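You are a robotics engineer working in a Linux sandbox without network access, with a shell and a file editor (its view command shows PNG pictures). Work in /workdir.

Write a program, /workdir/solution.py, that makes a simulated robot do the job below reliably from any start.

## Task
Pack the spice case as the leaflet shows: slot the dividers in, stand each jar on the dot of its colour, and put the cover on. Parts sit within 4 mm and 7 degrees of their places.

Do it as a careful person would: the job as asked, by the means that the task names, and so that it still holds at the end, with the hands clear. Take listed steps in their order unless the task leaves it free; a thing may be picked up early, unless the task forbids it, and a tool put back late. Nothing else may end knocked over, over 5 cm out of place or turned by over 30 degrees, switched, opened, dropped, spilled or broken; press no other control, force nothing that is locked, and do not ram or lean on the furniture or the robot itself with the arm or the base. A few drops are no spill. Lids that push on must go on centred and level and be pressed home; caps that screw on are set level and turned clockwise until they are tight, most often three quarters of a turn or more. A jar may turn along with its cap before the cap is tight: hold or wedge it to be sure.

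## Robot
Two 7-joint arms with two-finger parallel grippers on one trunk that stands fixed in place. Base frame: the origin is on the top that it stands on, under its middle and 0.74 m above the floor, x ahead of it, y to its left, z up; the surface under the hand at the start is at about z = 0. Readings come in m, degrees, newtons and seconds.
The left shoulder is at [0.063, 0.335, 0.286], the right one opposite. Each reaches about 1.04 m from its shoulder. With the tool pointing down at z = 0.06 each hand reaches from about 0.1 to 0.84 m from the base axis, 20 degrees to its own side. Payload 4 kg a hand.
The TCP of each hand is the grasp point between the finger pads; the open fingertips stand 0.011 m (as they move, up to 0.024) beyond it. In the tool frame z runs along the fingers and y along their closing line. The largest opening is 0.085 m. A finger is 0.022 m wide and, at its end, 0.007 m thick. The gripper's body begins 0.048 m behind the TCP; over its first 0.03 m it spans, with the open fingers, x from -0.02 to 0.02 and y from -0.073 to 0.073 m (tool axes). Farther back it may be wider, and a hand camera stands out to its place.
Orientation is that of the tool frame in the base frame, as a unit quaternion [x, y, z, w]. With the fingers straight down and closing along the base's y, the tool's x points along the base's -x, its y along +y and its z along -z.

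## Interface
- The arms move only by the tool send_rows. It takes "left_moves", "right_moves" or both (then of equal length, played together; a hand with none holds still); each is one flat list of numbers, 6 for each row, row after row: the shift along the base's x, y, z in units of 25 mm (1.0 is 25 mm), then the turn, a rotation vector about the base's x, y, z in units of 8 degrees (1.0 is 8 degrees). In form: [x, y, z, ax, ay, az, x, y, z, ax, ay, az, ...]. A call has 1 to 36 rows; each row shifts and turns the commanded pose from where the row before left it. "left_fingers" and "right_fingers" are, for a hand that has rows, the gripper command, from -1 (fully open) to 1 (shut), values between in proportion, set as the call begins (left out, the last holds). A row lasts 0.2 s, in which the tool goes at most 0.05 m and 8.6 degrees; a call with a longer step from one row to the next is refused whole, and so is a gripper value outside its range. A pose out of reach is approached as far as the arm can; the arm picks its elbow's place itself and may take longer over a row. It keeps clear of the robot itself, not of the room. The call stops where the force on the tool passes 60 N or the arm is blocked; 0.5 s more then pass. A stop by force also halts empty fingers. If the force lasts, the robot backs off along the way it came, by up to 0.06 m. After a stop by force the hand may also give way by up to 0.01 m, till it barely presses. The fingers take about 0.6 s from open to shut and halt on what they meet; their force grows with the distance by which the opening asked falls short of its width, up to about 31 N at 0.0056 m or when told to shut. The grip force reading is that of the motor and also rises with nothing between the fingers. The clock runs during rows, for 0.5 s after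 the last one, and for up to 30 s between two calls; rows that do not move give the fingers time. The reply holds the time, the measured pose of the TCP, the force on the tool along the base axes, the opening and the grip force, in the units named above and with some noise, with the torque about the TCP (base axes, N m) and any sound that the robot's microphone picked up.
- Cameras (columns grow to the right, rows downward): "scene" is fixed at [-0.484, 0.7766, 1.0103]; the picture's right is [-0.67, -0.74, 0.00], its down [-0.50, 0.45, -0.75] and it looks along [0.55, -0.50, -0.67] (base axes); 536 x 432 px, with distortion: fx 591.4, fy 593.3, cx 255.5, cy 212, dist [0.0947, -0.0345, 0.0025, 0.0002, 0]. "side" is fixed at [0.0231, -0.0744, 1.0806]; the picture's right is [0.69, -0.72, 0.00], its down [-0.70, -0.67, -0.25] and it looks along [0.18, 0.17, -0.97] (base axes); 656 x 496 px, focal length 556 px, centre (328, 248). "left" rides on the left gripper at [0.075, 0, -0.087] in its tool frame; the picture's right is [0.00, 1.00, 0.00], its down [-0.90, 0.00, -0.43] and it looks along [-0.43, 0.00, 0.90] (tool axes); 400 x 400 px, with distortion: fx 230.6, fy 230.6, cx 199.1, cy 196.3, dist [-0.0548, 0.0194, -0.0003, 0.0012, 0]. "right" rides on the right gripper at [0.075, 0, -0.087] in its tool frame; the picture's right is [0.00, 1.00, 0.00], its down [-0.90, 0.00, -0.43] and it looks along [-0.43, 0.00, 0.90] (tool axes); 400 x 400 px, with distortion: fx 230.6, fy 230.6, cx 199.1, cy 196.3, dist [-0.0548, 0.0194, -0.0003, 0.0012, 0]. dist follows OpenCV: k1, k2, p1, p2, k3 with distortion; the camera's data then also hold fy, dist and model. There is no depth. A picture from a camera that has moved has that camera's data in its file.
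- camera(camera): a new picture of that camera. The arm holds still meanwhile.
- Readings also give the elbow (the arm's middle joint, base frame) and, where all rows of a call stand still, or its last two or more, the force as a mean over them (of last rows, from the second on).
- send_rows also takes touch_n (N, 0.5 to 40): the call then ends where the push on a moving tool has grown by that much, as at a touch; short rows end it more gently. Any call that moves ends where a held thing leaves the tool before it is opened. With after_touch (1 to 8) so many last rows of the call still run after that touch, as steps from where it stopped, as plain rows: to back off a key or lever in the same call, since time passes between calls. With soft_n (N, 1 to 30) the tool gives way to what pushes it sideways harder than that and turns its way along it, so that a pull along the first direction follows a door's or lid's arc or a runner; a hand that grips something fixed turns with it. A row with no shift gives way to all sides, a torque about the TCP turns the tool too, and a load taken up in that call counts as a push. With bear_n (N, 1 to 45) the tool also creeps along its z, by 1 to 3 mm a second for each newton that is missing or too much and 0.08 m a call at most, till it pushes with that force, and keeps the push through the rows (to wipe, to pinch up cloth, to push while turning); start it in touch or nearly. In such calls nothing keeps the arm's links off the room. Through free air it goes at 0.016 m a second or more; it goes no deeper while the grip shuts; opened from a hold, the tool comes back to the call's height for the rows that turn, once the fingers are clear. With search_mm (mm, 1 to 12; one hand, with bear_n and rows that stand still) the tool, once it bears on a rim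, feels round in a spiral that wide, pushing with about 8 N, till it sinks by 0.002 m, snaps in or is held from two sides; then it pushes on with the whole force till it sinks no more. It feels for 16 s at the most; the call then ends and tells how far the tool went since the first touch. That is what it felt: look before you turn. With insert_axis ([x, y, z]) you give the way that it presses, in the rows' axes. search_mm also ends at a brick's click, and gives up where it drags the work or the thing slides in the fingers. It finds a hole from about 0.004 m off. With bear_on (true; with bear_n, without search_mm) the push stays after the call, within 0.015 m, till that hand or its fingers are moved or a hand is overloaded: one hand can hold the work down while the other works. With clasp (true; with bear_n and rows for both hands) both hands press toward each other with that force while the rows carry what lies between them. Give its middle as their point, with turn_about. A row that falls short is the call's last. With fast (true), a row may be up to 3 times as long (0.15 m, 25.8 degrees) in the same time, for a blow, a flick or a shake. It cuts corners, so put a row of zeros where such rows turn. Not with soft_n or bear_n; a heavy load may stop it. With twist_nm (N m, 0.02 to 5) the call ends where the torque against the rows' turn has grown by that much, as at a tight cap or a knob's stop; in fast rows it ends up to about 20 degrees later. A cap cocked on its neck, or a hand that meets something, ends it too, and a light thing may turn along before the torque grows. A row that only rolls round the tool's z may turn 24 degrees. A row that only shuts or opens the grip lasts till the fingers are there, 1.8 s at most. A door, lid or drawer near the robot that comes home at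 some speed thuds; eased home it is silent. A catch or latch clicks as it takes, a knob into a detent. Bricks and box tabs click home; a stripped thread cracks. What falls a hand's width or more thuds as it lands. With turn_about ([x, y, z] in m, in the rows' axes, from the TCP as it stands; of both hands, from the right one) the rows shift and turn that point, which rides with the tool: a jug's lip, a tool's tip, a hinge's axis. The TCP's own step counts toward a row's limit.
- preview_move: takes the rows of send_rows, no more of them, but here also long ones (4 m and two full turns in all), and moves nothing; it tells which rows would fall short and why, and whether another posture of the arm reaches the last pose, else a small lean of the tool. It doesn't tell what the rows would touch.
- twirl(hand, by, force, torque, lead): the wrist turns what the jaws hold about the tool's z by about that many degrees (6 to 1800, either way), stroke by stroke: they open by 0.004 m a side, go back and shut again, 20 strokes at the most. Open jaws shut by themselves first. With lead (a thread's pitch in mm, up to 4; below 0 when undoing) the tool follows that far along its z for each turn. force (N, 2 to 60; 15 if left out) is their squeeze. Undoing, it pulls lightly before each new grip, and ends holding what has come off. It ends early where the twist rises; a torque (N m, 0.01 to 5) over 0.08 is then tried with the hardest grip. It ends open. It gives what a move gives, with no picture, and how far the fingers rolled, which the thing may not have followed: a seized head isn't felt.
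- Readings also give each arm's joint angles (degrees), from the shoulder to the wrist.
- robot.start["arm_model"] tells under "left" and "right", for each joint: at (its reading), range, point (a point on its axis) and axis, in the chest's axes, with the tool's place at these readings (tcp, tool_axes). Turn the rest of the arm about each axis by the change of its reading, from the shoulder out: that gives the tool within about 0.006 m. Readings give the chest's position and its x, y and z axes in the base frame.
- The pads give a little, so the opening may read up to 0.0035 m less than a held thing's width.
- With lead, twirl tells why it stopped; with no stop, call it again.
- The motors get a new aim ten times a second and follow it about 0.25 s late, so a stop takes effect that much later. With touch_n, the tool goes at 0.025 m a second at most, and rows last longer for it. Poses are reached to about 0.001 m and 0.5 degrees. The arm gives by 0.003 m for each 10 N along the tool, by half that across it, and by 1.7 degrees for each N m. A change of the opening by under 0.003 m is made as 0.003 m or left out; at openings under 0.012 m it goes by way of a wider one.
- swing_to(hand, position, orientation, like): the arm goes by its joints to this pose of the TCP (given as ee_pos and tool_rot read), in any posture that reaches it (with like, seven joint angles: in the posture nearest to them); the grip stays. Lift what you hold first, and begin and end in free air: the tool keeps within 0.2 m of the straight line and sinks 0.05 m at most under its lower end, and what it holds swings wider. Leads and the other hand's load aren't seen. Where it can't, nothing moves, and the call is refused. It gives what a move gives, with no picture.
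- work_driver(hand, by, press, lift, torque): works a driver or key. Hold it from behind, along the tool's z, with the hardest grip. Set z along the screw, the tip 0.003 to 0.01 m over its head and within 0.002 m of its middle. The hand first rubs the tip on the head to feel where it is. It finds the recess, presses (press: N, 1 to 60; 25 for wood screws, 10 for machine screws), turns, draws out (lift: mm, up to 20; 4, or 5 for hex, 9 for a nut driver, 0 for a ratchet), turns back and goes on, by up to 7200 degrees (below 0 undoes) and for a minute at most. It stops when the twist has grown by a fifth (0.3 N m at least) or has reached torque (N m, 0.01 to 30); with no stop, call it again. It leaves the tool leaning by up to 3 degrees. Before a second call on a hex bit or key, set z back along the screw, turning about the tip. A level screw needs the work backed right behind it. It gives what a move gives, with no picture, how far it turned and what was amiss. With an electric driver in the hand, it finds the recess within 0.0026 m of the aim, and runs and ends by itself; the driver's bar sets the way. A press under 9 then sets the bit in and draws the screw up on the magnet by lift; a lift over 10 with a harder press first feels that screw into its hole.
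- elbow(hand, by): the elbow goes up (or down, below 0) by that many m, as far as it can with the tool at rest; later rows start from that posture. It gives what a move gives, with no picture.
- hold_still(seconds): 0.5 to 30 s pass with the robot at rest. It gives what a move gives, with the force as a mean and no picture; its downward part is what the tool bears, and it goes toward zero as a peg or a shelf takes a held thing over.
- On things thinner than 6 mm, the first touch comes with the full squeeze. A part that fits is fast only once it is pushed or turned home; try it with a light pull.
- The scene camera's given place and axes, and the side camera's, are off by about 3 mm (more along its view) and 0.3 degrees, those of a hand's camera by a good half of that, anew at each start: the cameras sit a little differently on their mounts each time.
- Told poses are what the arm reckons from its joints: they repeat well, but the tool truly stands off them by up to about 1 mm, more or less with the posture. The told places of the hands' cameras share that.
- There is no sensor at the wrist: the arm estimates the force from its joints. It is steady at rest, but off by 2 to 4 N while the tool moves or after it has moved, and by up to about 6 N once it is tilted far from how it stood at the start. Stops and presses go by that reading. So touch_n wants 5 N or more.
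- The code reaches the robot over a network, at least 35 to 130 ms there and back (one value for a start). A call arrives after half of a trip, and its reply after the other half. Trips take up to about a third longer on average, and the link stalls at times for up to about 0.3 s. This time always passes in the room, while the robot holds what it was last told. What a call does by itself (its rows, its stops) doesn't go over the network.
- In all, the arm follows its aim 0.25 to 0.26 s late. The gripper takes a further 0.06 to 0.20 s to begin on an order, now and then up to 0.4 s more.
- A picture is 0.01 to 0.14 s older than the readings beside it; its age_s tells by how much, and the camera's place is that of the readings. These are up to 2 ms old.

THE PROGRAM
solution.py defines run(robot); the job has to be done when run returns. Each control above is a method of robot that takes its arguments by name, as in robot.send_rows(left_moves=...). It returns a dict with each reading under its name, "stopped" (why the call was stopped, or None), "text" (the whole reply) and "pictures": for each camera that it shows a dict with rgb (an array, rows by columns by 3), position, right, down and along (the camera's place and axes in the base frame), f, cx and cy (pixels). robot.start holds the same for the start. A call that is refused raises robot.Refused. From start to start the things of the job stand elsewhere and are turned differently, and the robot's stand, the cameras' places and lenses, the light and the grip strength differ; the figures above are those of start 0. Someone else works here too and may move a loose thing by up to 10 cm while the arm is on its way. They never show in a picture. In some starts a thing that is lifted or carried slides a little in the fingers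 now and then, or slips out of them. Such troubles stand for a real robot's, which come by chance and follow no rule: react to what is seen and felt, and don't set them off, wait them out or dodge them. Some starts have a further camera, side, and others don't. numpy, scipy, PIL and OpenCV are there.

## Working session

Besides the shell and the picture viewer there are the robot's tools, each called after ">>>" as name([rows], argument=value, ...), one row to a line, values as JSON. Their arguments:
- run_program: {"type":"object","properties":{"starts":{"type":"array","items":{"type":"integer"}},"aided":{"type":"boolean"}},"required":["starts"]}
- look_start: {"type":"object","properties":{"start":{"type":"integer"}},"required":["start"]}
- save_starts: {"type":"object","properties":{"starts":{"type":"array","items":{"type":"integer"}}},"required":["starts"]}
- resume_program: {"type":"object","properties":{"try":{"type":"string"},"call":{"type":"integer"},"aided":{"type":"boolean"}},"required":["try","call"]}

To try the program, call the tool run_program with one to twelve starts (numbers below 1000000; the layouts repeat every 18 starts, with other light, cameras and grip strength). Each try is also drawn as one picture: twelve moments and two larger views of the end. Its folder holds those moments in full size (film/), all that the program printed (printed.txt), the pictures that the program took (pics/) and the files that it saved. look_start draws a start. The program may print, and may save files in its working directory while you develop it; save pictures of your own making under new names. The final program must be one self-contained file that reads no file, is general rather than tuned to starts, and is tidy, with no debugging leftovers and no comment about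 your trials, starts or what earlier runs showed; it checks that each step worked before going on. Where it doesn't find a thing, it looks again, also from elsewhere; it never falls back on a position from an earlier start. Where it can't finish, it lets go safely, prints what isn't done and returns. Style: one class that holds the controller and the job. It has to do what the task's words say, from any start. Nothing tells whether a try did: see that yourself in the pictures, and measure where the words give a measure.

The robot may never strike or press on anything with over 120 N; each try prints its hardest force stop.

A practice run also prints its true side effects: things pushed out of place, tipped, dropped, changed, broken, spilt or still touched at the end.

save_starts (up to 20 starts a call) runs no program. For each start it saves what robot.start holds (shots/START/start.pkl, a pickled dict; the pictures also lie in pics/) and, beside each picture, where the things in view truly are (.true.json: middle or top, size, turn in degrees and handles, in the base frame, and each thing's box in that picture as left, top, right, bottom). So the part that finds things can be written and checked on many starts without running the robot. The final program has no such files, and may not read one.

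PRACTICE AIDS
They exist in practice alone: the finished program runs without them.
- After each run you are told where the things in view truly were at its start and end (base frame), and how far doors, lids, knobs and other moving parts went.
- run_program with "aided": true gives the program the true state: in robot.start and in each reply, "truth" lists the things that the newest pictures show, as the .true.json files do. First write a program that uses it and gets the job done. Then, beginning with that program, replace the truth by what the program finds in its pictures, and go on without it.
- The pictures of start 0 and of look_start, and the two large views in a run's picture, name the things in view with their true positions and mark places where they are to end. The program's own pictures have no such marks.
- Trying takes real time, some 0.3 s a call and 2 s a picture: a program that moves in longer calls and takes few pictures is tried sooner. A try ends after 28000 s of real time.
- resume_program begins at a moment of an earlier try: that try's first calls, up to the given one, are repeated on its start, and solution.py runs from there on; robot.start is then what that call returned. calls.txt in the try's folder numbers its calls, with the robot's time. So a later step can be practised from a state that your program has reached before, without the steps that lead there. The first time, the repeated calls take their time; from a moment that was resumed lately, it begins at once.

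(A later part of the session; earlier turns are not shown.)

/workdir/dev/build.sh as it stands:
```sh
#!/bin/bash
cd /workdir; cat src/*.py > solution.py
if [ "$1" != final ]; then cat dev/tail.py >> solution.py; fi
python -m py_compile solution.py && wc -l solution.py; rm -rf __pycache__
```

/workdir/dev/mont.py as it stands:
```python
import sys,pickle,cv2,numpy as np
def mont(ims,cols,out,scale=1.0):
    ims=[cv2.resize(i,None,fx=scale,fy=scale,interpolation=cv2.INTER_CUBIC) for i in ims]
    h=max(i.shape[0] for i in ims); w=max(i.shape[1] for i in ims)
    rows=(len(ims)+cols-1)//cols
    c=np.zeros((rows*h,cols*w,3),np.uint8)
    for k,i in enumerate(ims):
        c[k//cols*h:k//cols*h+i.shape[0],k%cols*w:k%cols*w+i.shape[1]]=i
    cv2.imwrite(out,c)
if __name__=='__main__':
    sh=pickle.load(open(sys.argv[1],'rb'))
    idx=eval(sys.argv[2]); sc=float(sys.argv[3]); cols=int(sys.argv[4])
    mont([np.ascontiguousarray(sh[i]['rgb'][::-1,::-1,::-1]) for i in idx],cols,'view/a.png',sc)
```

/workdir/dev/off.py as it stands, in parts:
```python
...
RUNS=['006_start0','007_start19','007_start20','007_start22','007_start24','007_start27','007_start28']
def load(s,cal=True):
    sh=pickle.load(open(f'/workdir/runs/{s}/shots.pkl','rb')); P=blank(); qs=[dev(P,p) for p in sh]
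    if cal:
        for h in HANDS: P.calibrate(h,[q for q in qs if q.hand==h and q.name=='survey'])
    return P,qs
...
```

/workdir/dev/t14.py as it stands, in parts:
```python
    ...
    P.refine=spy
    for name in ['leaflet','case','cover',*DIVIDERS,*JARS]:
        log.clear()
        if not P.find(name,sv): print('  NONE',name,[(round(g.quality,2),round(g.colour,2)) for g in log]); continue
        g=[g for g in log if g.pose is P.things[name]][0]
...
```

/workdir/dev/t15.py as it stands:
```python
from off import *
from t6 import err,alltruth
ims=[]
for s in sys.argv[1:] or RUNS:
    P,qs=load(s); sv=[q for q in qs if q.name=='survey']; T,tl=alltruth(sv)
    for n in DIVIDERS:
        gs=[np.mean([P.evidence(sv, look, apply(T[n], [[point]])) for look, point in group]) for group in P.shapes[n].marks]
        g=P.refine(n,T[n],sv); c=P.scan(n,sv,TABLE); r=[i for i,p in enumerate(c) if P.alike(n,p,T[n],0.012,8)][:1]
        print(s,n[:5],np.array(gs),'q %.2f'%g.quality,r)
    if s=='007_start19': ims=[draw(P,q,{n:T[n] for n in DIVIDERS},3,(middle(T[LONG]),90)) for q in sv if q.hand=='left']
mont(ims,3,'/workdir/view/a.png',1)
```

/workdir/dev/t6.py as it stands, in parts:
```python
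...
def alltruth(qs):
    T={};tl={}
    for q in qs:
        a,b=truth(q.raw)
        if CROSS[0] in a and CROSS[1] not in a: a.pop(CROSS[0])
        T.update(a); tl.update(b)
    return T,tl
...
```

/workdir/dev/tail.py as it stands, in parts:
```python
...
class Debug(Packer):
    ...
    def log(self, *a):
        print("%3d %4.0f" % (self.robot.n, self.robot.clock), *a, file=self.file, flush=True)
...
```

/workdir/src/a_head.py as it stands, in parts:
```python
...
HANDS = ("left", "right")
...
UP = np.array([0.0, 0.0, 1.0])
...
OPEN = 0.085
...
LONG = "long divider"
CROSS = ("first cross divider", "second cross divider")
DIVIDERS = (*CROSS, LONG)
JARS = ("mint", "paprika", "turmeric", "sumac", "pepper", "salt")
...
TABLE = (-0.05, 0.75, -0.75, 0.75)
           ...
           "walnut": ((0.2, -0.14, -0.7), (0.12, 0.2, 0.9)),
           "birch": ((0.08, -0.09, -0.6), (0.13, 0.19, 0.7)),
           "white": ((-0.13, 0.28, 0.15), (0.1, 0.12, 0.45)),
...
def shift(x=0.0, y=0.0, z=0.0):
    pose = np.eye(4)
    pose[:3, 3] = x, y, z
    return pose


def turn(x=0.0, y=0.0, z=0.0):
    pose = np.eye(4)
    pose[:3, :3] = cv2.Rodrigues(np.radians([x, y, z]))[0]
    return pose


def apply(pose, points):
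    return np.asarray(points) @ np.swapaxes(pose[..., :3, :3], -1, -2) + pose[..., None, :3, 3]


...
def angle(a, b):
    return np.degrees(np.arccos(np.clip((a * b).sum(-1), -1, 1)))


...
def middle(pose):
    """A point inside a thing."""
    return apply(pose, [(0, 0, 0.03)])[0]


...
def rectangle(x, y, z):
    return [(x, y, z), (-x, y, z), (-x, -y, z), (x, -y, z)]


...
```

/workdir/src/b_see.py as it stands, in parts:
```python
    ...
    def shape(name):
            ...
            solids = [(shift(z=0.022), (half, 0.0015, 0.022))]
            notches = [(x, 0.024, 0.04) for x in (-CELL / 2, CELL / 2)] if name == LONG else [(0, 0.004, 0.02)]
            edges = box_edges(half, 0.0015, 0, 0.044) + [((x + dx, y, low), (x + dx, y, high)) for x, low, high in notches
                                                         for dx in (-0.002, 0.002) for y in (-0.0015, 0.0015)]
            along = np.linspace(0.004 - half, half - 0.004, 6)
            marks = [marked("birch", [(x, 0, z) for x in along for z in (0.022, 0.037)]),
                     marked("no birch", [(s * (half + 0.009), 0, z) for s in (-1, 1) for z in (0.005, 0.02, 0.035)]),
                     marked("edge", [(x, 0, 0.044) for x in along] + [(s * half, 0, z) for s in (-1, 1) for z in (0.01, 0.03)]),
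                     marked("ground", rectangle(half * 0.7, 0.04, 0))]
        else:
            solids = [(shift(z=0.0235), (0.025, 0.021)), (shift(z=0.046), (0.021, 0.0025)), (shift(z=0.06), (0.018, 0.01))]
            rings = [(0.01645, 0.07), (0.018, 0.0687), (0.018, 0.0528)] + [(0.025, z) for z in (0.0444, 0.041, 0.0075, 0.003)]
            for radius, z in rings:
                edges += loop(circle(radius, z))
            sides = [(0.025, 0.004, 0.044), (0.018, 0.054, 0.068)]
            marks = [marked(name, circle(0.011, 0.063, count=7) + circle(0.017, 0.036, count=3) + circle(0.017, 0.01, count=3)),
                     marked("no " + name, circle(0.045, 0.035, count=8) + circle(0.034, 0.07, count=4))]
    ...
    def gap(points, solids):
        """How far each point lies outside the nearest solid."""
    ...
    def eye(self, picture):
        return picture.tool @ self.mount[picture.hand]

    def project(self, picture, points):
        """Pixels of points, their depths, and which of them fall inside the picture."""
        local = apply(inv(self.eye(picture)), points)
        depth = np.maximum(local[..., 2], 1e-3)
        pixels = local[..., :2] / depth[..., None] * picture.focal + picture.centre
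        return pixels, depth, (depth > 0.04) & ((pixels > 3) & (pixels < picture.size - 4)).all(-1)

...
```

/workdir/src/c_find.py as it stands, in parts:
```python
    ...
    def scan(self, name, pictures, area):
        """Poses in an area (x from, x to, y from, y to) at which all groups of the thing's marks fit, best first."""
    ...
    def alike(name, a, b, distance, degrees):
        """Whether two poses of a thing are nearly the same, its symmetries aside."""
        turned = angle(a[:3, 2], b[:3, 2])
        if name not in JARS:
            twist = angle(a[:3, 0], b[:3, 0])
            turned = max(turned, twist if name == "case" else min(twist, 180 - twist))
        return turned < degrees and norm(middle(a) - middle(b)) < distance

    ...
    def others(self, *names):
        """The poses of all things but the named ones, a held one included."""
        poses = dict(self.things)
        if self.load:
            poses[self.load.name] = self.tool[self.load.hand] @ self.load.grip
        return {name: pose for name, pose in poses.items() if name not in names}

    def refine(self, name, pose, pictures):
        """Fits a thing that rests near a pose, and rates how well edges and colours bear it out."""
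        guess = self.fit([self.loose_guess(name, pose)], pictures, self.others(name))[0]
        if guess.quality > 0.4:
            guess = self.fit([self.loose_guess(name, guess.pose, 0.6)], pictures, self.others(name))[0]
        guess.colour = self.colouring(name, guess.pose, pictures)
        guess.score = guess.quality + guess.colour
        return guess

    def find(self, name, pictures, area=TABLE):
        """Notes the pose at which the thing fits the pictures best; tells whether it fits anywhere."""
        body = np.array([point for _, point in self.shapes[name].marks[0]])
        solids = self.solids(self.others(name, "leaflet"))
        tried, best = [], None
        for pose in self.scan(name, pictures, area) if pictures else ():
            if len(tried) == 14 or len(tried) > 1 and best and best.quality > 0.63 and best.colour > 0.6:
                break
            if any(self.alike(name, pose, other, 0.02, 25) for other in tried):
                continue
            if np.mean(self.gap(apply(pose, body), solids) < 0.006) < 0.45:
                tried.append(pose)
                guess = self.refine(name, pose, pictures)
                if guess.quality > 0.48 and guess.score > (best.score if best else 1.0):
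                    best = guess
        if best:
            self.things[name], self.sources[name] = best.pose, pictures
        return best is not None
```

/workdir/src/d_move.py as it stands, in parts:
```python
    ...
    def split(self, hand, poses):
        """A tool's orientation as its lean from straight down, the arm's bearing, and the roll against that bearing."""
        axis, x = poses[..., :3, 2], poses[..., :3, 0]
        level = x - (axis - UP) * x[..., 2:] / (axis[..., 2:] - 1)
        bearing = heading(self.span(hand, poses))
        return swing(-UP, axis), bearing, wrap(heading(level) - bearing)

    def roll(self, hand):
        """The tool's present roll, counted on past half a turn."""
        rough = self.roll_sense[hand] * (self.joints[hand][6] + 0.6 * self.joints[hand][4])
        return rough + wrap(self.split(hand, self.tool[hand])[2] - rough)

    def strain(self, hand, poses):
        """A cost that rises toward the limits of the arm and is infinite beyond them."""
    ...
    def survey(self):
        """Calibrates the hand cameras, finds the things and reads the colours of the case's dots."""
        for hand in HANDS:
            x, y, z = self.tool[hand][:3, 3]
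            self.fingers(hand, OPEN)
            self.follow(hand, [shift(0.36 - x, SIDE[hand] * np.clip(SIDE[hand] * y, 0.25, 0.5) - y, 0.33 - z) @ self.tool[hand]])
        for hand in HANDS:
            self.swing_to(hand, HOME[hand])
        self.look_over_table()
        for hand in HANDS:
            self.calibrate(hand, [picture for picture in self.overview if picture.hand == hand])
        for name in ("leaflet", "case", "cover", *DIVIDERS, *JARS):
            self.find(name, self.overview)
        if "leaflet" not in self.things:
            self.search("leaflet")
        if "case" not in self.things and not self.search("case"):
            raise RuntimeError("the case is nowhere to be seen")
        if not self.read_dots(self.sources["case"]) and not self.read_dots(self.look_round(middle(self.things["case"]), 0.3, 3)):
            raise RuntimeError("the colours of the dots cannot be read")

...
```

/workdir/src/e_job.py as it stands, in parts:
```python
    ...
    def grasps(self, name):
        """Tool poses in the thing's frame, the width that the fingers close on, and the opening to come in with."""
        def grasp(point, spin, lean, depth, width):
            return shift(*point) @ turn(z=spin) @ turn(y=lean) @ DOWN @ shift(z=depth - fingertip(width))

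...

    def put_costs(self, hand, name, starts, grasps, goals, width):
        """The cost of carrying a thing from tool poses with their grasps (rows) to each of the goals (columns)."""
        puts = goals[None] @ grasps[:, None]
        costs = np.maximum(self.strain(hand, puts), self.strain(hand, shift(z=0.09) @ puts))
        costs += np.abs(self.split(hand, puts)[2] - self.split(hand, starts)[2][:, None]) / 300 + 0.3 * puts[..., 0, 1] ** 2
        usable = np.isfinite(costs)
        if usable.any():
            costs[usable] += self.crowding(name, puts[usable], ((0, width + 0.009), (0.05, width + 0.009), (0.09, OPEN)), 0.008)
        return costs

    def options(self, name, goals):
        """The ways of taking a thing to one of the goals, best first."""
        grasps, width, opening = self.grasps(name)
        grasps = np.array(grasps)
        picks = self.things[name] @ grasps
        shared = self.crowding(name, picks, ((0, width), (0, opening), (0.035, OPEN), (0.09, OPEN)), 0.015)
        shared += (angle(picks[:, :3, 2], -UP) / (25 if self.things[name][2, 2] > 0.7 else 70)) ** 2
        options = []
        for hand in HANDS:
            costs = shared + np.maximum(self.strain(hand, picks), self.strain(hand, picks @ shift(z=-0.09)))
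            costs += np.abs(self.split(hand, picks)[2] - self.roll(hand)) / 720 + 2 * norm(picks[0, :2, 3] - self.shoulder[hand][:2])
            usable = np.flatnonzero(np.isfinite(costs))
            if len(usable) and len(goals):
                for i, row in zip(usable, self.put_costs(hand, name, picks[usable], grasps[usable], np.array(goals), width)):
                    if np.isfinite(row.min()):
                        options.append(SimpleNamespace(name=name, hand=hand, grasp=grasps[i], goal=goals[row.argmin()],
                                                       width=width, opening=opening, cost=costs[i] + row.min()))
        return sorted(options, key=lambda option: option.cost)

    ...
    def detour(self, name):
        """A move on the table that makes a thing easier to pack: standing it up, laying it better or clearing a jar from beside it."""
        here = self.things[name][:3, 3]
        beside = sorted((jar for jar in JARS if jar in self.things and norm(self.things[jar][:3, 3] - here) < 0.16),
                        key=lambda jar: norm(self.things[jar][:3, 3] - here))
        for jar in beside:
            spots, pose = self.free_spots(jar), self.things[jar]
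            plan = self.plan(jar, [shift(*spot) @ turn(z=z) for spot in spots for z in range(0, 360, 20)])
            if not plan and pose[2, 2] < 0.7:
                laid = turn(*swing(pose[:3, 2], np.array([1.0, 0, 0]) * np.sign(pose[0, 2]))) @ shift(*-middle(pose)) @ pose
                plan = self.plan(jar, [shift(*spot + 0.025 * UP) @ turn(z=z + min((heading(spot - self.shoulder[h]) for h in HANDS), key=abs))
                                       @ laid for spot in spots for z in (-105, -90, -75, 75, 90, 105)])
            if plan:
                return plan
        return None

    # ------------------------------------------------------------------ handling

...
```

View /workdir/view/a.png

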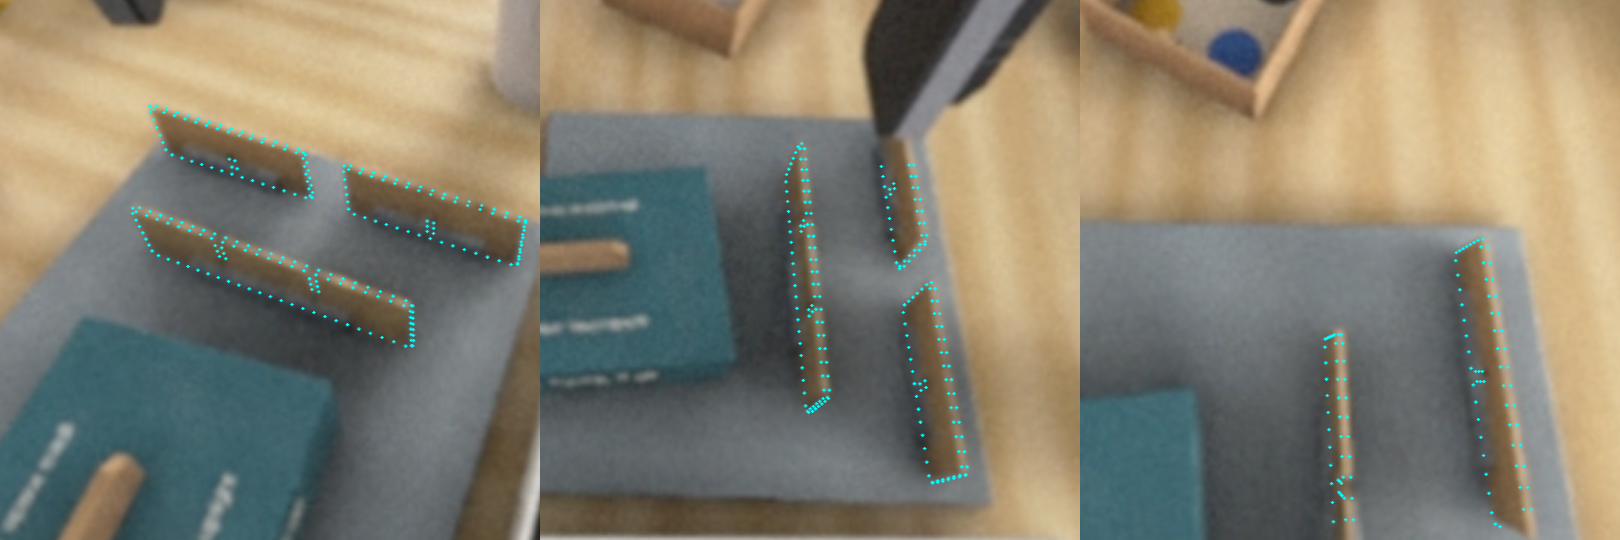

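```bash
cd /workdir/dev; cat > t16.py <<'EOF'
from off import *
from t6 import err,alltruth
for s in sys.argv[1:] or RUNS:
    P,qs=load(s); sv=[q for q in qs if q.name=='survey']; T,tl=alltruth(sv)
    for n in (CROSS[0],LONG):
      for q in sv:
        if q.hand=='right' and n!=LONG: continue
        e=apply(inv(T[n]),[P.eye(q)[:3,3]])[0]
        if abs(e[1])/norm(e)<0.25: continue
        pts=apply(T[n],[(x,0,z) for x in (-.045,-.015,.015,.045) for z in (.022,.032)]); px,_,ins=P.project(q,pts)
        if not ins.all(): continue
        c=np.median(cv2.remap(q.colour,px[None].astype(np.float32),None,cv2.INTER_LINEAR)[0],0)-P.table[q.hand]
        pts=apply(T[n],[(x,np.sign(e[1])*.02,.009) for x in (-.045,-.015,.015,.045)]); px,_,ins=P.project(q,pts)
        g=np.median(cv2.remap(q.colour,px[None].astype(np.float32),None,cv2.INTER_LINEAR)[0],0)-P.table[q.hand]
        print(s[4:],n[:5],q.hand[0],'%.2f'%(e[1]/norm(e)),c,g)
EOF
python t16.py
```

```text
start0 first l 0.54 [ 0.1  -0.13 -0.43] [-0.2   0.31 -0.8 ]
start0 first l 0.39 [ 0.09 -0.13 -0.54] [-0.2   0.3  -0.93]
start0 long  l 0.41 [ 0.05 -0.1  -0.51] [-0.21  0.31 -0.8 ]
start0 long  l 0.26 [ 0.04 -0.06 -0.52] [-0.21  0.33 -0.94]
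start19 first l 0.53 [ 0.07 -0.06 -0.39] [-0.24  0.34 -0.53]
start19 first l 0.38 [ 0.09 -0.08 -0.57] [-0.23  0.35 -0.77]
start19 long  l 0.38 [ 0.03 -0.02 -0.45] [-0.24  0.33 -0.86]
start20 first l 0.57 [ 0.1  -0.12 -0.69] [-0.2   0.32 -1.  ]
start20 first l 0.42 [ 0.1  -0.13 -0.65] [-0.2   0.32 -1.09]
start20 long  l 0.44 [ 0.04 -0.05 -1.25] [-0.67  0.39 -0.84]
start20 long  l 0.28 [ 0.04 -0.05 -1.02] [-0.54  0.37 -1.16]
start22 first l 0.55 [ 0.15 -0.21 -0.52] [-0.16  0.26 -0.85]
start22 first l 0.40 [ 0.16 -0.2  -0.52] [-0.15  0.26 -0.9 ]
start22 long  l 0.40 [ 0.11 -0.16 -0.55] [-0.19  0.28 -0.89]
start22 long  l 0.25 [ 0.09 -0.11 -0.51] [-0.18  0.27 -0.95]
start24 first l 0.54 [ 0.09 -0.13 -0.42] [-0.21  0.32 -0.87]
start24 first l 0.39 [ 0.1  -0.15 -0.54] [-0.21  0.32 -1.  ]
start24 long  l 0.41 [ 0.06 -0.1  -0.5 ] [-0.22  0.33 -0.8 ]
start27 first l 0.53 [ 0.07 -0.1  -0.17] [-0.19  0.3  -0.51]
start27 first l 0.38 [ 0.07 -0.09 -0.34] [-0.19  0.3  -0.68]
start27 long  l 0.37 [ 0.07 -0.08 -0.44] [-0.65  0.36 -0.58]
start28 first l 0.54 [ 0.08 -0.12 -0.64] [-0.22  0.34 -0.97]
start28 first l 0.37 [ 0.08 -0.13 -0.79] [-0.2   0.33 -1.14]
start28 long  l 0.40 [-0.01 -0.02 -1.1 ] [-0.38  0.35 -1.67]
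```

```bash
cd /workdir; python - <<'EOF'
s=open('src/a_head.py').read()
s=s.replace('((0.08, -0.09, -0.6), (0.13, 0.19, 0.7))','((0.08, -0.09, -0.68), (0.13, 0.19, 0.8))')
open('src/a_head.py','w').write(s)
s=open('src/b_see.py').read()
s=s.replace('rectangle(half * 0.7, 0.04, 0))]','rectangle(half + 0.016, 0.016, 0))]')
open('src/b_see.py','w').write(s)
s=open('src/c_find.py').read()
a=s.index('    def find(self')
s=s[:a]+'''    def candidates(self, name, pictures, area, rivals):
        """Fits at the most promising poses that no other thing takes up, as far as the pictures bear them out."""
        body = np.array([point for _, point in self.shapes[name].marks[0]])
        solids = self.solids(self.others("leaflet", *rivals))
        tried, guesses = [], []
        for pose in self.scan(name, pictures, area) if pictures else ():
            sure = len(rivals) == 1 and any(guess.quality > 0.58 and guess.colour > 0.62 for guess in guesses)
            if len(tried) == (3 if sure else 16):
                break
            if not any(self.alike(name, pose, other, 0.02, 25) for other in tried) \\
                    and np.mean(self.gap(apply(pose, body), solids) < 0.006) < 0.45:
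                tried.append(pose)
                guesses.append(self.refine(name, pose, pictures))
        return [guess for guess in guesses if guess.quality > 0.48 and guess.quality + guess.colour > 1]

    def find(self, name, pictures, area=TABLE):
        """Notes the pose at which the thing fits the pictures best; tells whether it fits anywhere.

        The long divider is found together with the cross ones: a part of it looks like one of them, and both in a row like it.
        """
        def worth(choice):
            chosen = [guess for guess in choice if guess]
            if any(self.gap(middle(a.pose), self.solids({b.name: b.pose})) < 0.015 for a, b in itertools.permutations(chosen, 2)):
                return -1
            return sum((2 * guess.quality + guess.colour - 1.4) * (1.5 if guess.name == LONG else 1) for guess in chosen)

        rivals = DIVIDERS if name == LONG else (name,)
        found = {kind: self.candidates(kind, pictures, area, rivals) for kind in {name, rivals[0]}}
        choice = max(itertools.product(*([*found.get(each, found[rivals[0]]), None] for each in rivals)), key=worth)
        for each, guess in zip(rivals, choice):
            if guess and (each == name or all(choice)):
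                self.things[each], self.sources[each] = guess.pose, pictures
        return choice[-1] is not None

'''
s=s.replace("        guess.score = guess.quality + guess.colour\n","")
s=s.replace("if len(tried) == (3 if sure else 16):","if len(tried) >= (3 if sure else 16):")
open('src/c_find.py','w').write(s)
s=open('src/d_move.py').read()
s=s.replace('''"cover", *DIVIDERS, *JARS):
            self.find(name, self.overview)''','''"cover", LONG, *CROSS, *JARS):
            if name not in self.things:
                self.find(name, self.overview)''')
open('src/d_move.py','w').write(s)
s=open('dev/t14.py').read()
s=s.replace("'cover',*DIVIDERS,*JARS]:\n        log.clear()\n        if not P.find","'cover',LONG,*CROSS,*JARS]:\n        if name not in CROSS: log.clear()\n        if name not in P.things and not P.find")
s=s.replace("[(round(g.quality,2),round(g.colour,2)) for g in log]","['%.2f %.2f'%(g.quality,g.colour) for g in log]")
open('dev/t14.py','w').write(s)
EOF
cd dev; export OMP_NUM_THREADS=1 OPENBLAS_NUM_THREADS=1; python t15.py | grep long; (python t14.py 006_start0 007_start19 007_start20 007_start22 > /tmp/a.txt 2>&1 & python t14.py 007_start24 007_start27 007_start28 > /tmp/b.txt 2>&1; wait); cat /tmp/a.txt /tmp/b.txt | cut -c1-260
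```

```text
006_start0 long  [0.78 0.96 0.87 0.81] q 0.74 [0]
007_start19 long  [0.47 0.96 0.87 0.78] q 0.60 [1]
007_start20 long  [0.61 0.95 0.9  0.78] q 0.65 [0]
007_start22 long  [0.61 0.96 0.91 0.81] q 0.67 [0]
007_start24 long  [0.69 0.96 0.87 0.83] q 0.65 [0]
007_start27 long  [0.62 0.95 0.88 0.68] q 0.63 [9]
007_start28 long  [0.54 0.96 0.9  0.66] q 0.70 [16]
006_start0
   lea 3 q82 c74 | cas 3 q69 c65 | cov 3 q90 c90 | lon 32 q74 c86 | fir 32 q67 c89 | sec 32 q62 c85 | min 3 q66 c78 | pap 3 q62 c85 | tur 3 q59 c76 | sum 3 q66 c81 | pep 3 q64 c78 | sal 3 q69 c78 | 
   True [(-1.0, -0.5), (0.0, -0.5), (1.0, -0.5), (-1.0, 0.5), (0.0, 0.5), (1.0, 0.5)]
007_start19
   lea 3 q89 c75 | cas 3 q74 c70 | cov 3 q77 c94 | lon 32 q60 c75 | fir 32 q60 c87 | sec 32 q62 c88 | min 3 q66 c84 | pap 3 q63 c85 | tur 16 q56 c79 | sum 3 q66 c67 | pep 3 q67 c84 | sal 3 q75 c76 | 
   True [(1.0, 0.5), (0.0, 0.5), (-1.0, 0.5), (1.0, -0.5), (0.0, -0.5), (-1.0, -0.5)]
    sumac sumac False right cost 1.51 lean 19/19 roll -124/-108 from [ 0.19 -0.45  0.03] [-1.   -0.08 -0.  ] goal [ 0.27 -0.59  0.03] [-0.95 -0.32 -0.  ] 0.8s
    sumac sumac False right cost 11.29 lean 40/50 roll -69/-126 from [ 0.27 -0.59  0.03] [-0.95 -0.32 -0.  ] goal [ 0.3 -0.6  0. ] [0. 0. 1.] 1.4s
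007_start20
   lea 3 q80 c73 | cas 3 q72 c72 | cov 3 q83 c93 | lon 32 q66 c81 | fir 32 q63 c89 | sec 32 q62 c90 | min 3 q66 c72 | pap 3 q64 c85 | tur 3 q66 c93 | sum 3 q70 c84 | pep 3 q66 c81 | sal 3 q68 c79 | 
   True [(1.0, 0.5), (0.0, 0.5), (-1.0, 0.5), (1.0, -0.5), (0.0, -0.5), (-1.0, -0.5)]
007_start22
   lea 3 q91 c65 | cas 3 q76 c70 | cov 3 q82 c93 | lon 32 q67 c79 | fir 32 q60 c86 | sec 32 q62 c83 | min 3 q70 c75 | pap 3 q68 c87 | tur 3 q67 c93 | sum 3 q68 c81 | pep 3 q69 c78 | sal 3 q71 c70 | 
   True [(-1.0, -0.5), (0.0, -0.5), (1.0, -0.5), (-1.0, 0.5), (0.0, 0.5), (1.0, 0.5)]
007_start24
   lea 3 q84 c78 | cas 3 q71 c71 | cov 3 q84 c90 | lon 32 q65 c84 | fir 32 q58 c89 | sec 32 q61 c86 | min 3 q66 c62 | pap 3 q66 c82 | tur 3 q68 c91 | sum 3 q70 c82 | pep 3 q63 c75 | sal 3 q73 c78 | 
   True [(-1.0, -0.5), (0.0, -0.5), (1.0, -0.5), (-1.0, 0.5), (0.0, 0.5), (1.0, 0.5)]
    mint mint False right cost 1.33 lean 13/13 roll 60/118 from [ 0.28 -0.1   0.03] [-0.17  0.99 -0.01] goal [0.21 0.06 0.03] [-0.99 -0.14 -0.  ] 0.9s
    mint mint False right cost 12.75 lean 34/60 roll 96/99 from [0.21 0.06 0.02] [-0.99 -0.14 -0.  ] goal [ 0.42 -0.44  0.  ] [0. 0. 1.] 1.3s
007_start27
   lea 16 q81 c58 | cas 3 q71 c76 | cov 3 q85 c94 | lon 32 q63 c76 | fir 32 q62 c87 | sec 32 q57 c85 | min 3 q71 c76 | pap 3 q64 c86 | tur 3 q59 c82 | sum 4 q67 c73 | pep 3 q69 c80 | sal 3 q73 c71 | 
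   True [(-1.0, -0.5), (0.0, -0.5), (1.0, -0.5), (-1.0, 0.5), (0.0, 0.5), (1.0, 0.5)]
    sumac sumac False right cost 1.23 lean 19/19 roll -127/-108 from [ 0.19 -0.48  0.03] [-1.   0.1 -0. ] goal [ 0.31 -0.59  0.03] [-0.91 -0.41  0.  ] 0.7s
    sumac sumac False right cost 11.22 lean 40/50 roll -71/-119 from [ 0.31 -0.59  0.03] [-0.91 -0.41  0.  ] goal [0.22 0.02 0.  ] [0. 0. 1.] 1.6s
007_start28
   lea 3 q88 c80 | cas 3 q75 c74 | cov 3 q86 c93 | lon 32 q70 c75 | fir 32 q65 c90 | sec 32 q62 c88 | min 3 q68 c81 | pap 3 q63 c86 | tur 3 q63 c92 | sum 3 q71 c82 | pep 3 q69 c72 | sal 3 q72 c75 | 
   True [(1.0, 0.5), (0.0, 0.5), (-1.0, 0.5), (1.0, -0.5), (0.0, -0.5), (-1.0, -0.5)]
```

```bash
cd /workdir; python - <<'EOF'
s=open('src/e_job.py').read()
a=s.index('    def put_costs('); 
s=s[:a]+'''    def pick_costs(self, name, picks, width, opening):
        """The cost of taking a thing with each hand (rows) and each of the tool poses (columns)."""
        crowding = self.crowding(name, picks, ((0, width), (0, opening), (0.035, OPEN), (0.09, OPEN)), 0.015)
        return np.array([crowding + np.maximum(self.strain(hand, picks), self.strain(hand, picks @ shift(z=-0.09)))
                         + 2 * norm(picks[:, :2, 3] - self.shoulder[hand][:2], axis=1) for hand in HANDS])

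'''+s[a:]
a=s.index('        shared = self.crowding('); b=s.index('            usable = np.flatnonzero(np.isfinite(costs))')
s=s[:a]+'''        lean = (angle(picks[:, :3, 2], -UP) / (25 if self.things[name][2, 2] > 0.7 else 70)) ** 2
        options = []
        for hand, costs in zip(HANDS, self.pick_costs(name, picks, width, opening)):
            costs += lean + np.abs(self.split(hand, picks)[2] - self.roll(hand)) / 720
'''+s[b:]
a=s.index('                laid = turn('); b=s.index('            if plan:\n                return plan\n        return None\n\n    # ---')
s=s[:a]+'''                grasps, width, opening = self.grasps(jar)
                slanted = np.array([grasp for grasp in grasps if 35 < angle(grasp[:3, 2], -UP) < 55])
                laid = [shift(*spot + 0.025 * UP) @ turn(z=z) @ shift(*-middle(pose)) @ pose for spot in spots for z in range(0, 360, 20)]
                laid.sort(key=lambda goal: self.pick_costs(jar, goal @ slanted, width, opening).min())
                plan = self.plan(jar, laid[:6]) or self.plan(jar, laid[6:24])
'''+s[b:]
open('src/e_job.py','w').write(s)
EOF
dev/build.sh; cd dev; export OMP_NUM_THREADS=1 OPENBLAS_NUM_THREADS=1; (python t14.py 007_start19 > /tmp/a.txt 2>&1 & python t14.py 007_start24 007_start27 > /tmp/b.txt 2>&1; wait); cat /tmp/a.txt /tmp/b.txt | grep -v "lea \|True \[" | cut -c1-260
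```

```text
1365 solution.py
007_start19
    sumac sumac False right cost 1.46 lean 19/19 roll -124/-119 from [ 0.19 -0.45  0.03] [-1.   -0.08 -0.  ] goal [ 0.27 -0.6   0.03] [-1.   -0.08 -0.  ] 1.4s
    sumac sumac False right cost 11.27 lean 40/50 roll -81/-126 from [ 0.27 -0.6   0.03] [-1.   -0.08 -0.  ] goal [ 0.3 -0.6  0. ] [0. 0. 1.] 1.3s
007_start24
    mint mint False right cost 1.52 lean 13/13 roll -120/-35 from [ 0.28 -0.1   0.03] [-0.17  0.99 -0.01] goal [0.22 0.14 0.03] [-0.77 -0.64 -0.01] 1.6s
    mint mint False left cost 11.89 lean 31/60 roll -59/-138 from [0.22 0.14 0.03] [-0.77 -0.64 -0.01] goal [0.2  0.12 0.  ] [0. 0. 1.] 1.6s
007_start27
    sumac sumac False right cost 1.19 lean 19/19 roll -127/-116 from [ 0.19 -0.48  0.03] [-1.   0.1 -0. ] goal [ 0.31 -0.59  0.03] [-0.97 -0.25 -0.  ] 1.3s
    sumac sumac False right cost 11.67 lean 50/40 roll 107/45 from [ 0.31 -0.59  0.03] [-0.97 -0.25 -0.  ] goal [ 0.28 -0.6   0.  ] [0. 0. 1.] 1.5s
```

>>> run_program(starts=[36,37,42,46,49,52], aided=true)

```text
start 36: the program ran to its end; ended at 576 s after 348 calls; force stops 0; side effects: none; picture: runs/008_start36/film.png
truly, at the start (base frame, m): spice case middle [0.323, 0.063, 0.025], turned 121.0 degrees; long divider middle [0.307, 0.373, 0.031], turned -90.0 degrees; cross divider middle [0.237, 0.44, 0.031], turned -90.0 degrees; cross divider middle [0.238, 0.304, 0.031], turned -90.0 degrees; turmeric jar middle [0.184, -0.273, 0.04], turned 110.0 degrees; paprika jar middle [0.399, -0.159, 0.044], turned 17.0 degrees; mint jar middle [0.111, -0.008, 0.035], turned -18.0 degrees; salt jar middle [0.45, -0.242, 0.044], turned -73.0 degrees; pepper jar middle [0.24, -0.15, 0.044], turned 3.0 degrees; sumac jar middle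 [0.32, -0.121, 0.044], turned -180.0 degrees; spice case cover middle [0.472, 0.391, 0.047], turned 0.0 degrees; divider board middle [0.342, 0.373, 0.013], turned -90.0 degrees; spice case leaflet middle [0.605, 0.07, 0.133], turned -90.0 degrees; jar board middle [0.345, -0.22, 0.005], turned -90.0 degrees; teal t-shirt middle [0.364, 0.654, 0.04], its own corners (two of the hem, then the upper outer ends) [[0.424, 0.68, 0.005], [0.373, 0.633, 0.005], [0.257, 0.666, 0.005], [0.339, 0.694, 0.005]], the middle of its top edge [0.348, 0.673, 0.083], 17% lying open; clothes basket middle [0.345, 0.642, 0.045], turned -90.0 degrees
truly, at the end (base frame, m): spice case middle [0.323, 0.063, 0.025], turned 121.0 degrees; long divider middle [0.323, 0.064, 0.026], turned 121.0 degrees; cross divider middle [0.308, 0.088, 0.026], turned -149.0 degrees; turmeric jar middle [0.327, -0.001, 0.039], turned 127.0 degrees; paprika jar middle [0.298, 0.048, 0.039], turned 48.0 degrees; mint jar middle [0.268, 0.097, 0.039], turned -17.0 degrees; salt jar middle [0.377, 0.03, 0.039], turned -41.0 degrees; pepper jar middle [0.347, 0.079, 0.039], turned 4.0 degrees; sumac jar middle [0.317, 0.128, 0.039], turned -164.0 degrees; spice case cover middle [0.323, 0.063, 0.065], turned -59.0 degrees; divider board middle [0.337, 0.373, 0.013], turned -90.0 degrees; teal t-shirt middle [0.364, 0.654, 0.04], its own corners (two of the hem, then the upper outer ends) [[0.424, 0.68, 0.005], [0.373, 0.633, 0.005], [0.257, 0.666, 0.005], [0.339, 0.694, 0.005]], the middle of its top edge [0.348, 0.673, 0.083], 17% lying open; clothes basket middle [0.345, 0.642, 0.045], turned -90.0 degrees; jar board middle [0.345, -0.22, 0.005], turned -90.0 degrees
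The case is packed.

start 37: the program ran to its end; ended at 610 s after 393 calls; force stops 0; side effects: none; picture: runs/008_start37/film.png
truly, at the start (base frame, m): spice case middle [0.347, -0.073, 0.025], turned -119.0 degrees; long divider middle [0.306, 0.225, 0.031], turned -91.0 degrees; cross divider middle [0.238, 0.294, 0.031], turned -91.0 degrees; cross divider middle [0.235, 0.158, 0.031], turned -91.0 degrees; turmeric jar middle [0.139, -0.151, 0.035], turned 105.0 degrees; paprika jar middle [0.27, -0.314, 0.044], turned 51.0 degrees; mint jar middle [0.374, -0.571, 0.035], turned 136.0 degrees; salt jar middle [0.161, -0.518, 0.035], turned -169.0 degrees; pepper jar middle [0.345, -0.467, 0.044], turned -12.0 degrees; sumac jar middle [0.154, -0.448, 0.025], turned 96.0 degrees; spice case cover middle [0.454, 0.234, 0.047], turned -175.0 degrees; jar board middle [0.345, -0.37, 0.005], turned -90.0 degrees; spice case leaflet middle [0.605, -0.08, 0.133], turned -90.0 degrees; divider board middle [0.341, 0.224, 0.013], turned -91.0 degrees
truly, at the end (base frame, m): spice case middle [0.347, -0.073, 0.025], turned -119.0 degrees; long divider middle [0.348, -0.072, 0.026], turned -119.0 degrees; cross divider middle [0.362, -0.048, 0.026], turned 151.0 degrees; cross divider middle [0.335, -0.097, 0.026], turned 151.0 degrees; turmeric jar middle [0.399, -0.036, 0.039], turned 75.0 degrees; paprika jar middle [0.372, -0.086, 0.039], turned 97.0 degrees; mint jar middle [0.344, -0.136, 0.039], turned -148.0 degrees; pepper jar middle [0.322, -0.059, 0.039], turned 64.0 degrees; sumac jar middle [0.295, -0.108, 0.039], turned -70.0 degrees; spice case cover middle [0.348, -0.073, 0.065], turned 61.0 degrees; teal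 t-shirt middle [0.363, 0.504, 0.04], its own corners (two of the hem, then the upper outer ends) [[0.424, 0.53, 0.005], [0.373, 0.483, 0.005], [0.257, 0.516, 0.005], [0.339, 0.544, 0.005]], the middle of its top edge [0.348, 0.523, 0.083], 17% lying open; clothes basket middle [0.345, 0.492, 0.045], turned -90.0 degrees; jar board middle [0.345, -0.37, 0.005], turned -90.0 degrees; divider board middle [0.34, 0.224, 0.013], turned -91.0 degrees
The case is packed.

start 42: the program ran to its end; ended at 676 s after 406 calls; force stops 0; side effects: none; picture: runs/008_start42/film.png
truly, at the start (base frame, m): spice case middle [0.378, 0.054, 0.025], turned -153.0 degrees; long divider middle [0.312, 0.305, 0.031], turned -88.0 degrees; cross divider middle [0.24, 0.37, 0.031], turned -88.0 degrees; cross divider middle [0.245, 0.234, 0.031], turned -88.0 degrees; turmeric jar middle [0.324, -0.408, 0.04], turned -75.0 degrees; paprika jar middle [0.386, -0.09, 0.039], turned -153.0 degrees; mint jar middle [0.274, -0.066, 0.025], turned 10.0 degrees; salt jar middle [0.437, -0.22, 0.044], turned -80.0 degrees; pepper jar middle [0.497, -0.292, 0.039], turned -47.0 degrees; sumac jar middle [0.199, -0.059, 0.035], turned -17.0 degrees; spice case cover middle [0.496, 0.359, 0.046], turned 154.0 degrees; spice case leaflet middle [0.605, 0.02, 0.133], turned -90.0 degrees; jar board middle [0.33, -0.254, 0.005], turned -86.0 degrees; divider board middle [0.347, 0.306, 0.013], turned -88.0 degrees
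truly, at the end (base frame, m): spice case middle [0.379, 0.052, 0.025], turned -152.0 degrees; long divider middle [0.379, 0.052, 0.026], turned -152.0 degrees; cross divider middle [0.404, 0.065, 0.026], turned -62.0 degrees; cross divider middle [0.354, 0.039, 0.026], turned -62.0 degrees; turmeric jar middle [0.443, 0.053, 0.039], turned -3.0 degrees; paprika jar middle [0.391, 0.027, 0.039], turned -110.0 degrees; mint jar middle [0.341, 0.0, 0.039], turned -13.0 degrees; salt jar middle [0.416, 0.104, 0.039], turned -37.0 degrees; pepper jar middle [0.365, 0.077, 0.039], turned -4.0 degrees; sumac jar middle [0.315, 0.052, 0.039], turned -19.0 degrees; spice case cover middle [0.379, 0.052, 0.065], turned 28.0 degrees; teal t-shirt middle [0.364, 0.604, 0.04], its own corners (two of the hem, then the upper outer ends) [[0.424, 0.63, 0.005], [0.373, 0.583, 0.005], [0.257, 0.616, 0.005], [0.339, 0.644, 0.005]], the middle of its top edge [0.348, 0.623, 0.083], 17% lying open; clothes basket middle [0.345, 0.592, 0.045], turned -90.0 degrees; divider board middle [0.347, 0.306, 0.013], turned -88.0 degrees; jar board middle [0.33, -0.254, 0.005], turned -86.0 degrees
The case is packed.

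start 46: the program ran to its end; ended at 414 s after 272 calls; force stops 0; side effects: none; picture: runs/008_start46/film.png
truly, at the start (base frame, m): spice case middle [0.297, -0.005, 0.025], turned 165.0 degrees; long divider middle [0.308, 0.311, 0.031], turned -94.0 degrees; cross divider middle [0.243, 0.384, 0.031], turned -94.0 degrees; cross divider middle [0.233, 0.248, 0.031], turned -94.0 degrees; turmeric jar middle [0.375, -0.437, 0.035], turned -77.0 degrees; paprika jar middle [0.239, -0.453, 0.035], turned -48.0 degrees; mint jar middle [0.444, 0.091, 0.035], turned -2.0 degrees; salt jar middle [0.124, -0.053, 0.035], turned -47.0 degrees; pepper jar middle [0.091, 0.094, 0.035], turned 156.0 degrees; sumac jar middle [0.258, -0.195, 0.044], turned 151.0 degrees; spice case cover middle [0.411, 0.303, 0.047], turned -94.0 degrees; divider board middle [0.343, 0.308, 0.013], turned -94.0 degrees; spice case leaflet middle [0.605, 0.02, 0.133], turned -90.0 degrees; jar board middle [0.329, -0.26, 0.005], turned -90.0 degrees; teal t-shirt middle [0.364, 0.604, 0.04], its own corners (two of the hem, then the upper outer ends) [[0.424, 0.63, 0.005], [0.373, 0.583, 0.005], [0.257, 0.616, 0.005], [0.339, 0.644, 0.005]], the middle of its top edge [0.348, 0.623, 0.083], 17% lying open; clothes basket middle [0.345, 0.592, 0.045], turned -90.0 degrees
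truly, at the end (base frame, m): spice case middle [0.297, -0.005, 0.025], turned 165.0 degrees; long divider middle [0.308, 0.311, 0.031], turned -94.0 degrees; cross divider middle [0.244, 0.384, 0.031], turned -94.0 degrees; cross divider middle [0.211, 0.25, 0.018], turned -94.0 degrees; turmeric jar middle [0.375, -0.437, 0.035], turned -77.0 degrees; paprika jar middle [0.239, -0.453, 0.035], turned -48.0 degrees; mint jar middle [0.444, 0.091, 0.035], turned -2.0 degrees; salt jar middle [0.124, -0.053, 0.035], turned -47.0 degrees; pepper jar middle [0.091, 0.094, 0.035], turned 156.0 degrees; sumac jar middle [0.258, -0.195, 0.044], turned 151.0 degrees; spice case cover middle [0.395, 0.343, 0.047], turned -93.0 degrees; teal t-shirt middle [0.364, 0.604, 0.04], its own corners (two of the hem, then the upper outer ends) [[0.424, 0.63, 0.005], [0.373, 0.583, 0.005], [0.257, 0.616, 0.005], [0.339, 0.644, 0.005]], the middle of its top edge [0.348, 0.623, 0.083], 17% lying open; clothes basket middle [0.345, 0.592, 0.045], turned -90.0 degrees; divider board middle [0.343, 0.308, 0.013], turned -94.0 degrees; jar board middle [0.329, -0.26, 0.005], turned -90.0 degrees
Stopped: no hand can take the long divider. Not packed: long divider, first cross divider, second cross divider, mint, paprika, turmeric, sumac, pepper, salt, cover.

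start 49: the program ran to its end; ended at 697 s after 426 calls; force stops 0; side effects: sack truck is still touched; picture: runs/008_start49/film.png
truly, at the start (base frame, m): spice case middle [0.327, 0.107, 0.025], turned -166.0 degrees; long divider middle [0.314, 0.375, 0.031], turned -91.0 degrees; cross divider middle [0.245, 0.444, 0.031], turned -91.0 degrees; cross divider middle [0.243, 0.308, 0.031], turned -91.0 degrees; turmeric jar middle [0.325, -0.094, 0.044], turned -74.0 degrees; paprika jar middle [0.476, -0.419, 0.035], turned 167.0 degrees; mint jar middle [0.1, -0.021, 0.035], turned -33.0 degrees; salt jar middle [0.453, -0.31, 0.044], turned -125.0 degrees; pepper jar middle [0.636, -0.188, 0.035], turned 108.0 degrees; sumac jar middle [0.279, -0.319, 0.044], turned 113.0 degrees; spice case cover middle [0.417, 0.373, 0.047], turned -91.0 degrees; divider board middle [0.349, 0.374, 0.013], turned -91.0 degrees; spice case leaflet middle [0.605, 0.07, 0.133], turned -90.0 degrees; jar board middle [0.345, -0.22, 0.005], turned -90.0 degrees; teal t-shirt middle [0.364, 0.654, 0.04], its own corners (two of the hem, then the upper outer ends) [[0.424, 0.68, 0.005], [0.373, 0.633, 0.005], [0.257, 0.666, 0.005], [0.339, 0.694, 0.005]], the middle of its top edge [0.348, 0.673, 0.083], 17% lying open; clothes basket middle [0.345, 0.642, 0.045], turned -90.0 degrees
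truly, at the end (base frame, m): spice case middle [0.328, 0.106, 0.025], turned -167.0 degrees; long divider middle [0.328, 0.105, 0.026], turned -167.0 degrees; cross divider middle [0.355, 0.112, 0.026], turned 103.0 degrees; cross divider middle [0.301, 0.098, 0.026], turned -77.0 degrees; turmeric jar middle [0.389, 0.091, 0.039], turned -61.0 degrees; paprika jar middle [0.334, 0.078, 0.039], turned -135.0 degrees; mint jar middle [0.279, 0.064, 0.039], turned -5.0 degrees; salt jar middle [0.376, 0.147, 0.039], turned -82.0 degrees; pepper jar middle [0.321, 0.134, 0.039], turned 152.0 degrees; sumac jar middle [0.265, 0.121, 0.039], turned -173.0 degrees; spice case cover middle [0.329, 0.105, 0.065], turned -166.0 degrees; divider board middle [0.343, 0.374, 0.013], turned -91.0 degrees; teal t-shirt middle [0.364, 0.654, 0.04], its own corners (two of the hem, then the upper outer ends) [[0.424, 0.68, 0.005], [0.373, 0.633, 0.005], [0.257, 0.666, 0.005], [0.339, 0.694, 0.005]], the middle of its top edge [0.348, 0.673, 0.083], 17% lying open; clothes basket middle [0.345, 0.642, 0.045], turned -90.0 degrees; jar board middle [0.345, -0.22, 0.005], turned -90.0 degrees
The case is packed.

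start 52: the program ran to its end; ended at 378 s after 213 calls; force stops 0; side effects: none; picture: runs/008_start52/film.png
truly, at the start (base frame, m): spice case middle [0.341, -0.085, 0.025], turned -86.0 degrees; long divider middle [0.301, 0.26, 0.031], turned -85.0 degrees; cross divider middle [0.226, 0.322, 0.031], turned -85.0 degrees; cross divider middle [0.237, 0.187, 0.031], turned -85.0 degrees; turmeric jar middle [0.206, -0.483, 0.044], turned -23.0 degrees; paprika jar middle [0.09, 0.025, 0.035], turned -14.0 degrees; mint jar middle [0.142, -0.396, 0.025], turned 88.0 degrees; salt jar middle [0.459, -0.277, 0.044], turned -91.0 degrees; pepper jar middle [0.443, -0.366, 0.044], turned -174.0 degrees; sumac jar middle [0.015, -0.095, 0.035], turned 153.0 degrees; spice case cover middle [0.454, 0.305, 0.047], turned -77.0 degrees; spice case leaflet middle [0.605, -0.03, 0.133], turned -90.0 degrees; jar board middle [0.337, -0.364, 0.005], turned -90.0 degrees; divider board middle [0.336, 0.263, 0.013], turned -85.0 degrees
truly, at the end (base frame, m): spice case middle [0.342, -0.085, 0.025], turned -86.0 degrees; long divider middle [0.342, -0.085, 0.026], turned -86.0 degrees; cross divider middle [0.344, -0.112, 0.026], turned -176.0 degrees; cross divider middle [0.341, -0.056, 0.026], turned -176.0 degrees; turmeric jar middle [0.366, -0.026, 0.039], turned 71.0 degrees; paprika jar middle [0.09, 0.025, 0.035], turned -14.0 degrees; mint jar middle [0.142, -0.396, 0.025], turned 88.0 degrees; salt jar middle [0.459, -0.277, 0.044], turned -91.0 degrees; pepper jar middle [0.443, -0.366, 0.044], turned -174.0 degrees; sumac jar middle [0.379, 0.079, 0.035], turned 93.0 degrees; spice case cover middle [0.455, 0.306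, 0.047], turned -77.0 degrees; teal t-shirt middle [0.364, 0.554, 0.04], its own corners (two of the hem, then the upper outer ends) [[0.424, 0.58, 0.005], [0.373, 0.533, 0.005], [0.257, 0.566, 0.005], [0.339, 0.594, 0.005]], the middle of its top edge [0.348, 0.573, 0.083], 17% lying open; clothes basket middle [0.345, 0.542, 0.045], turned -90.0 degrees; jar board middle [0.337, -0.364, 0.005], turned -90.0 degrees; divider board middle [0.337, 0.263, 0.013], turned -85.0 degrees
Stopped: no hand can take the paprika. Not packed: mint, paprika, sumac, pepper, salt, cover.
```

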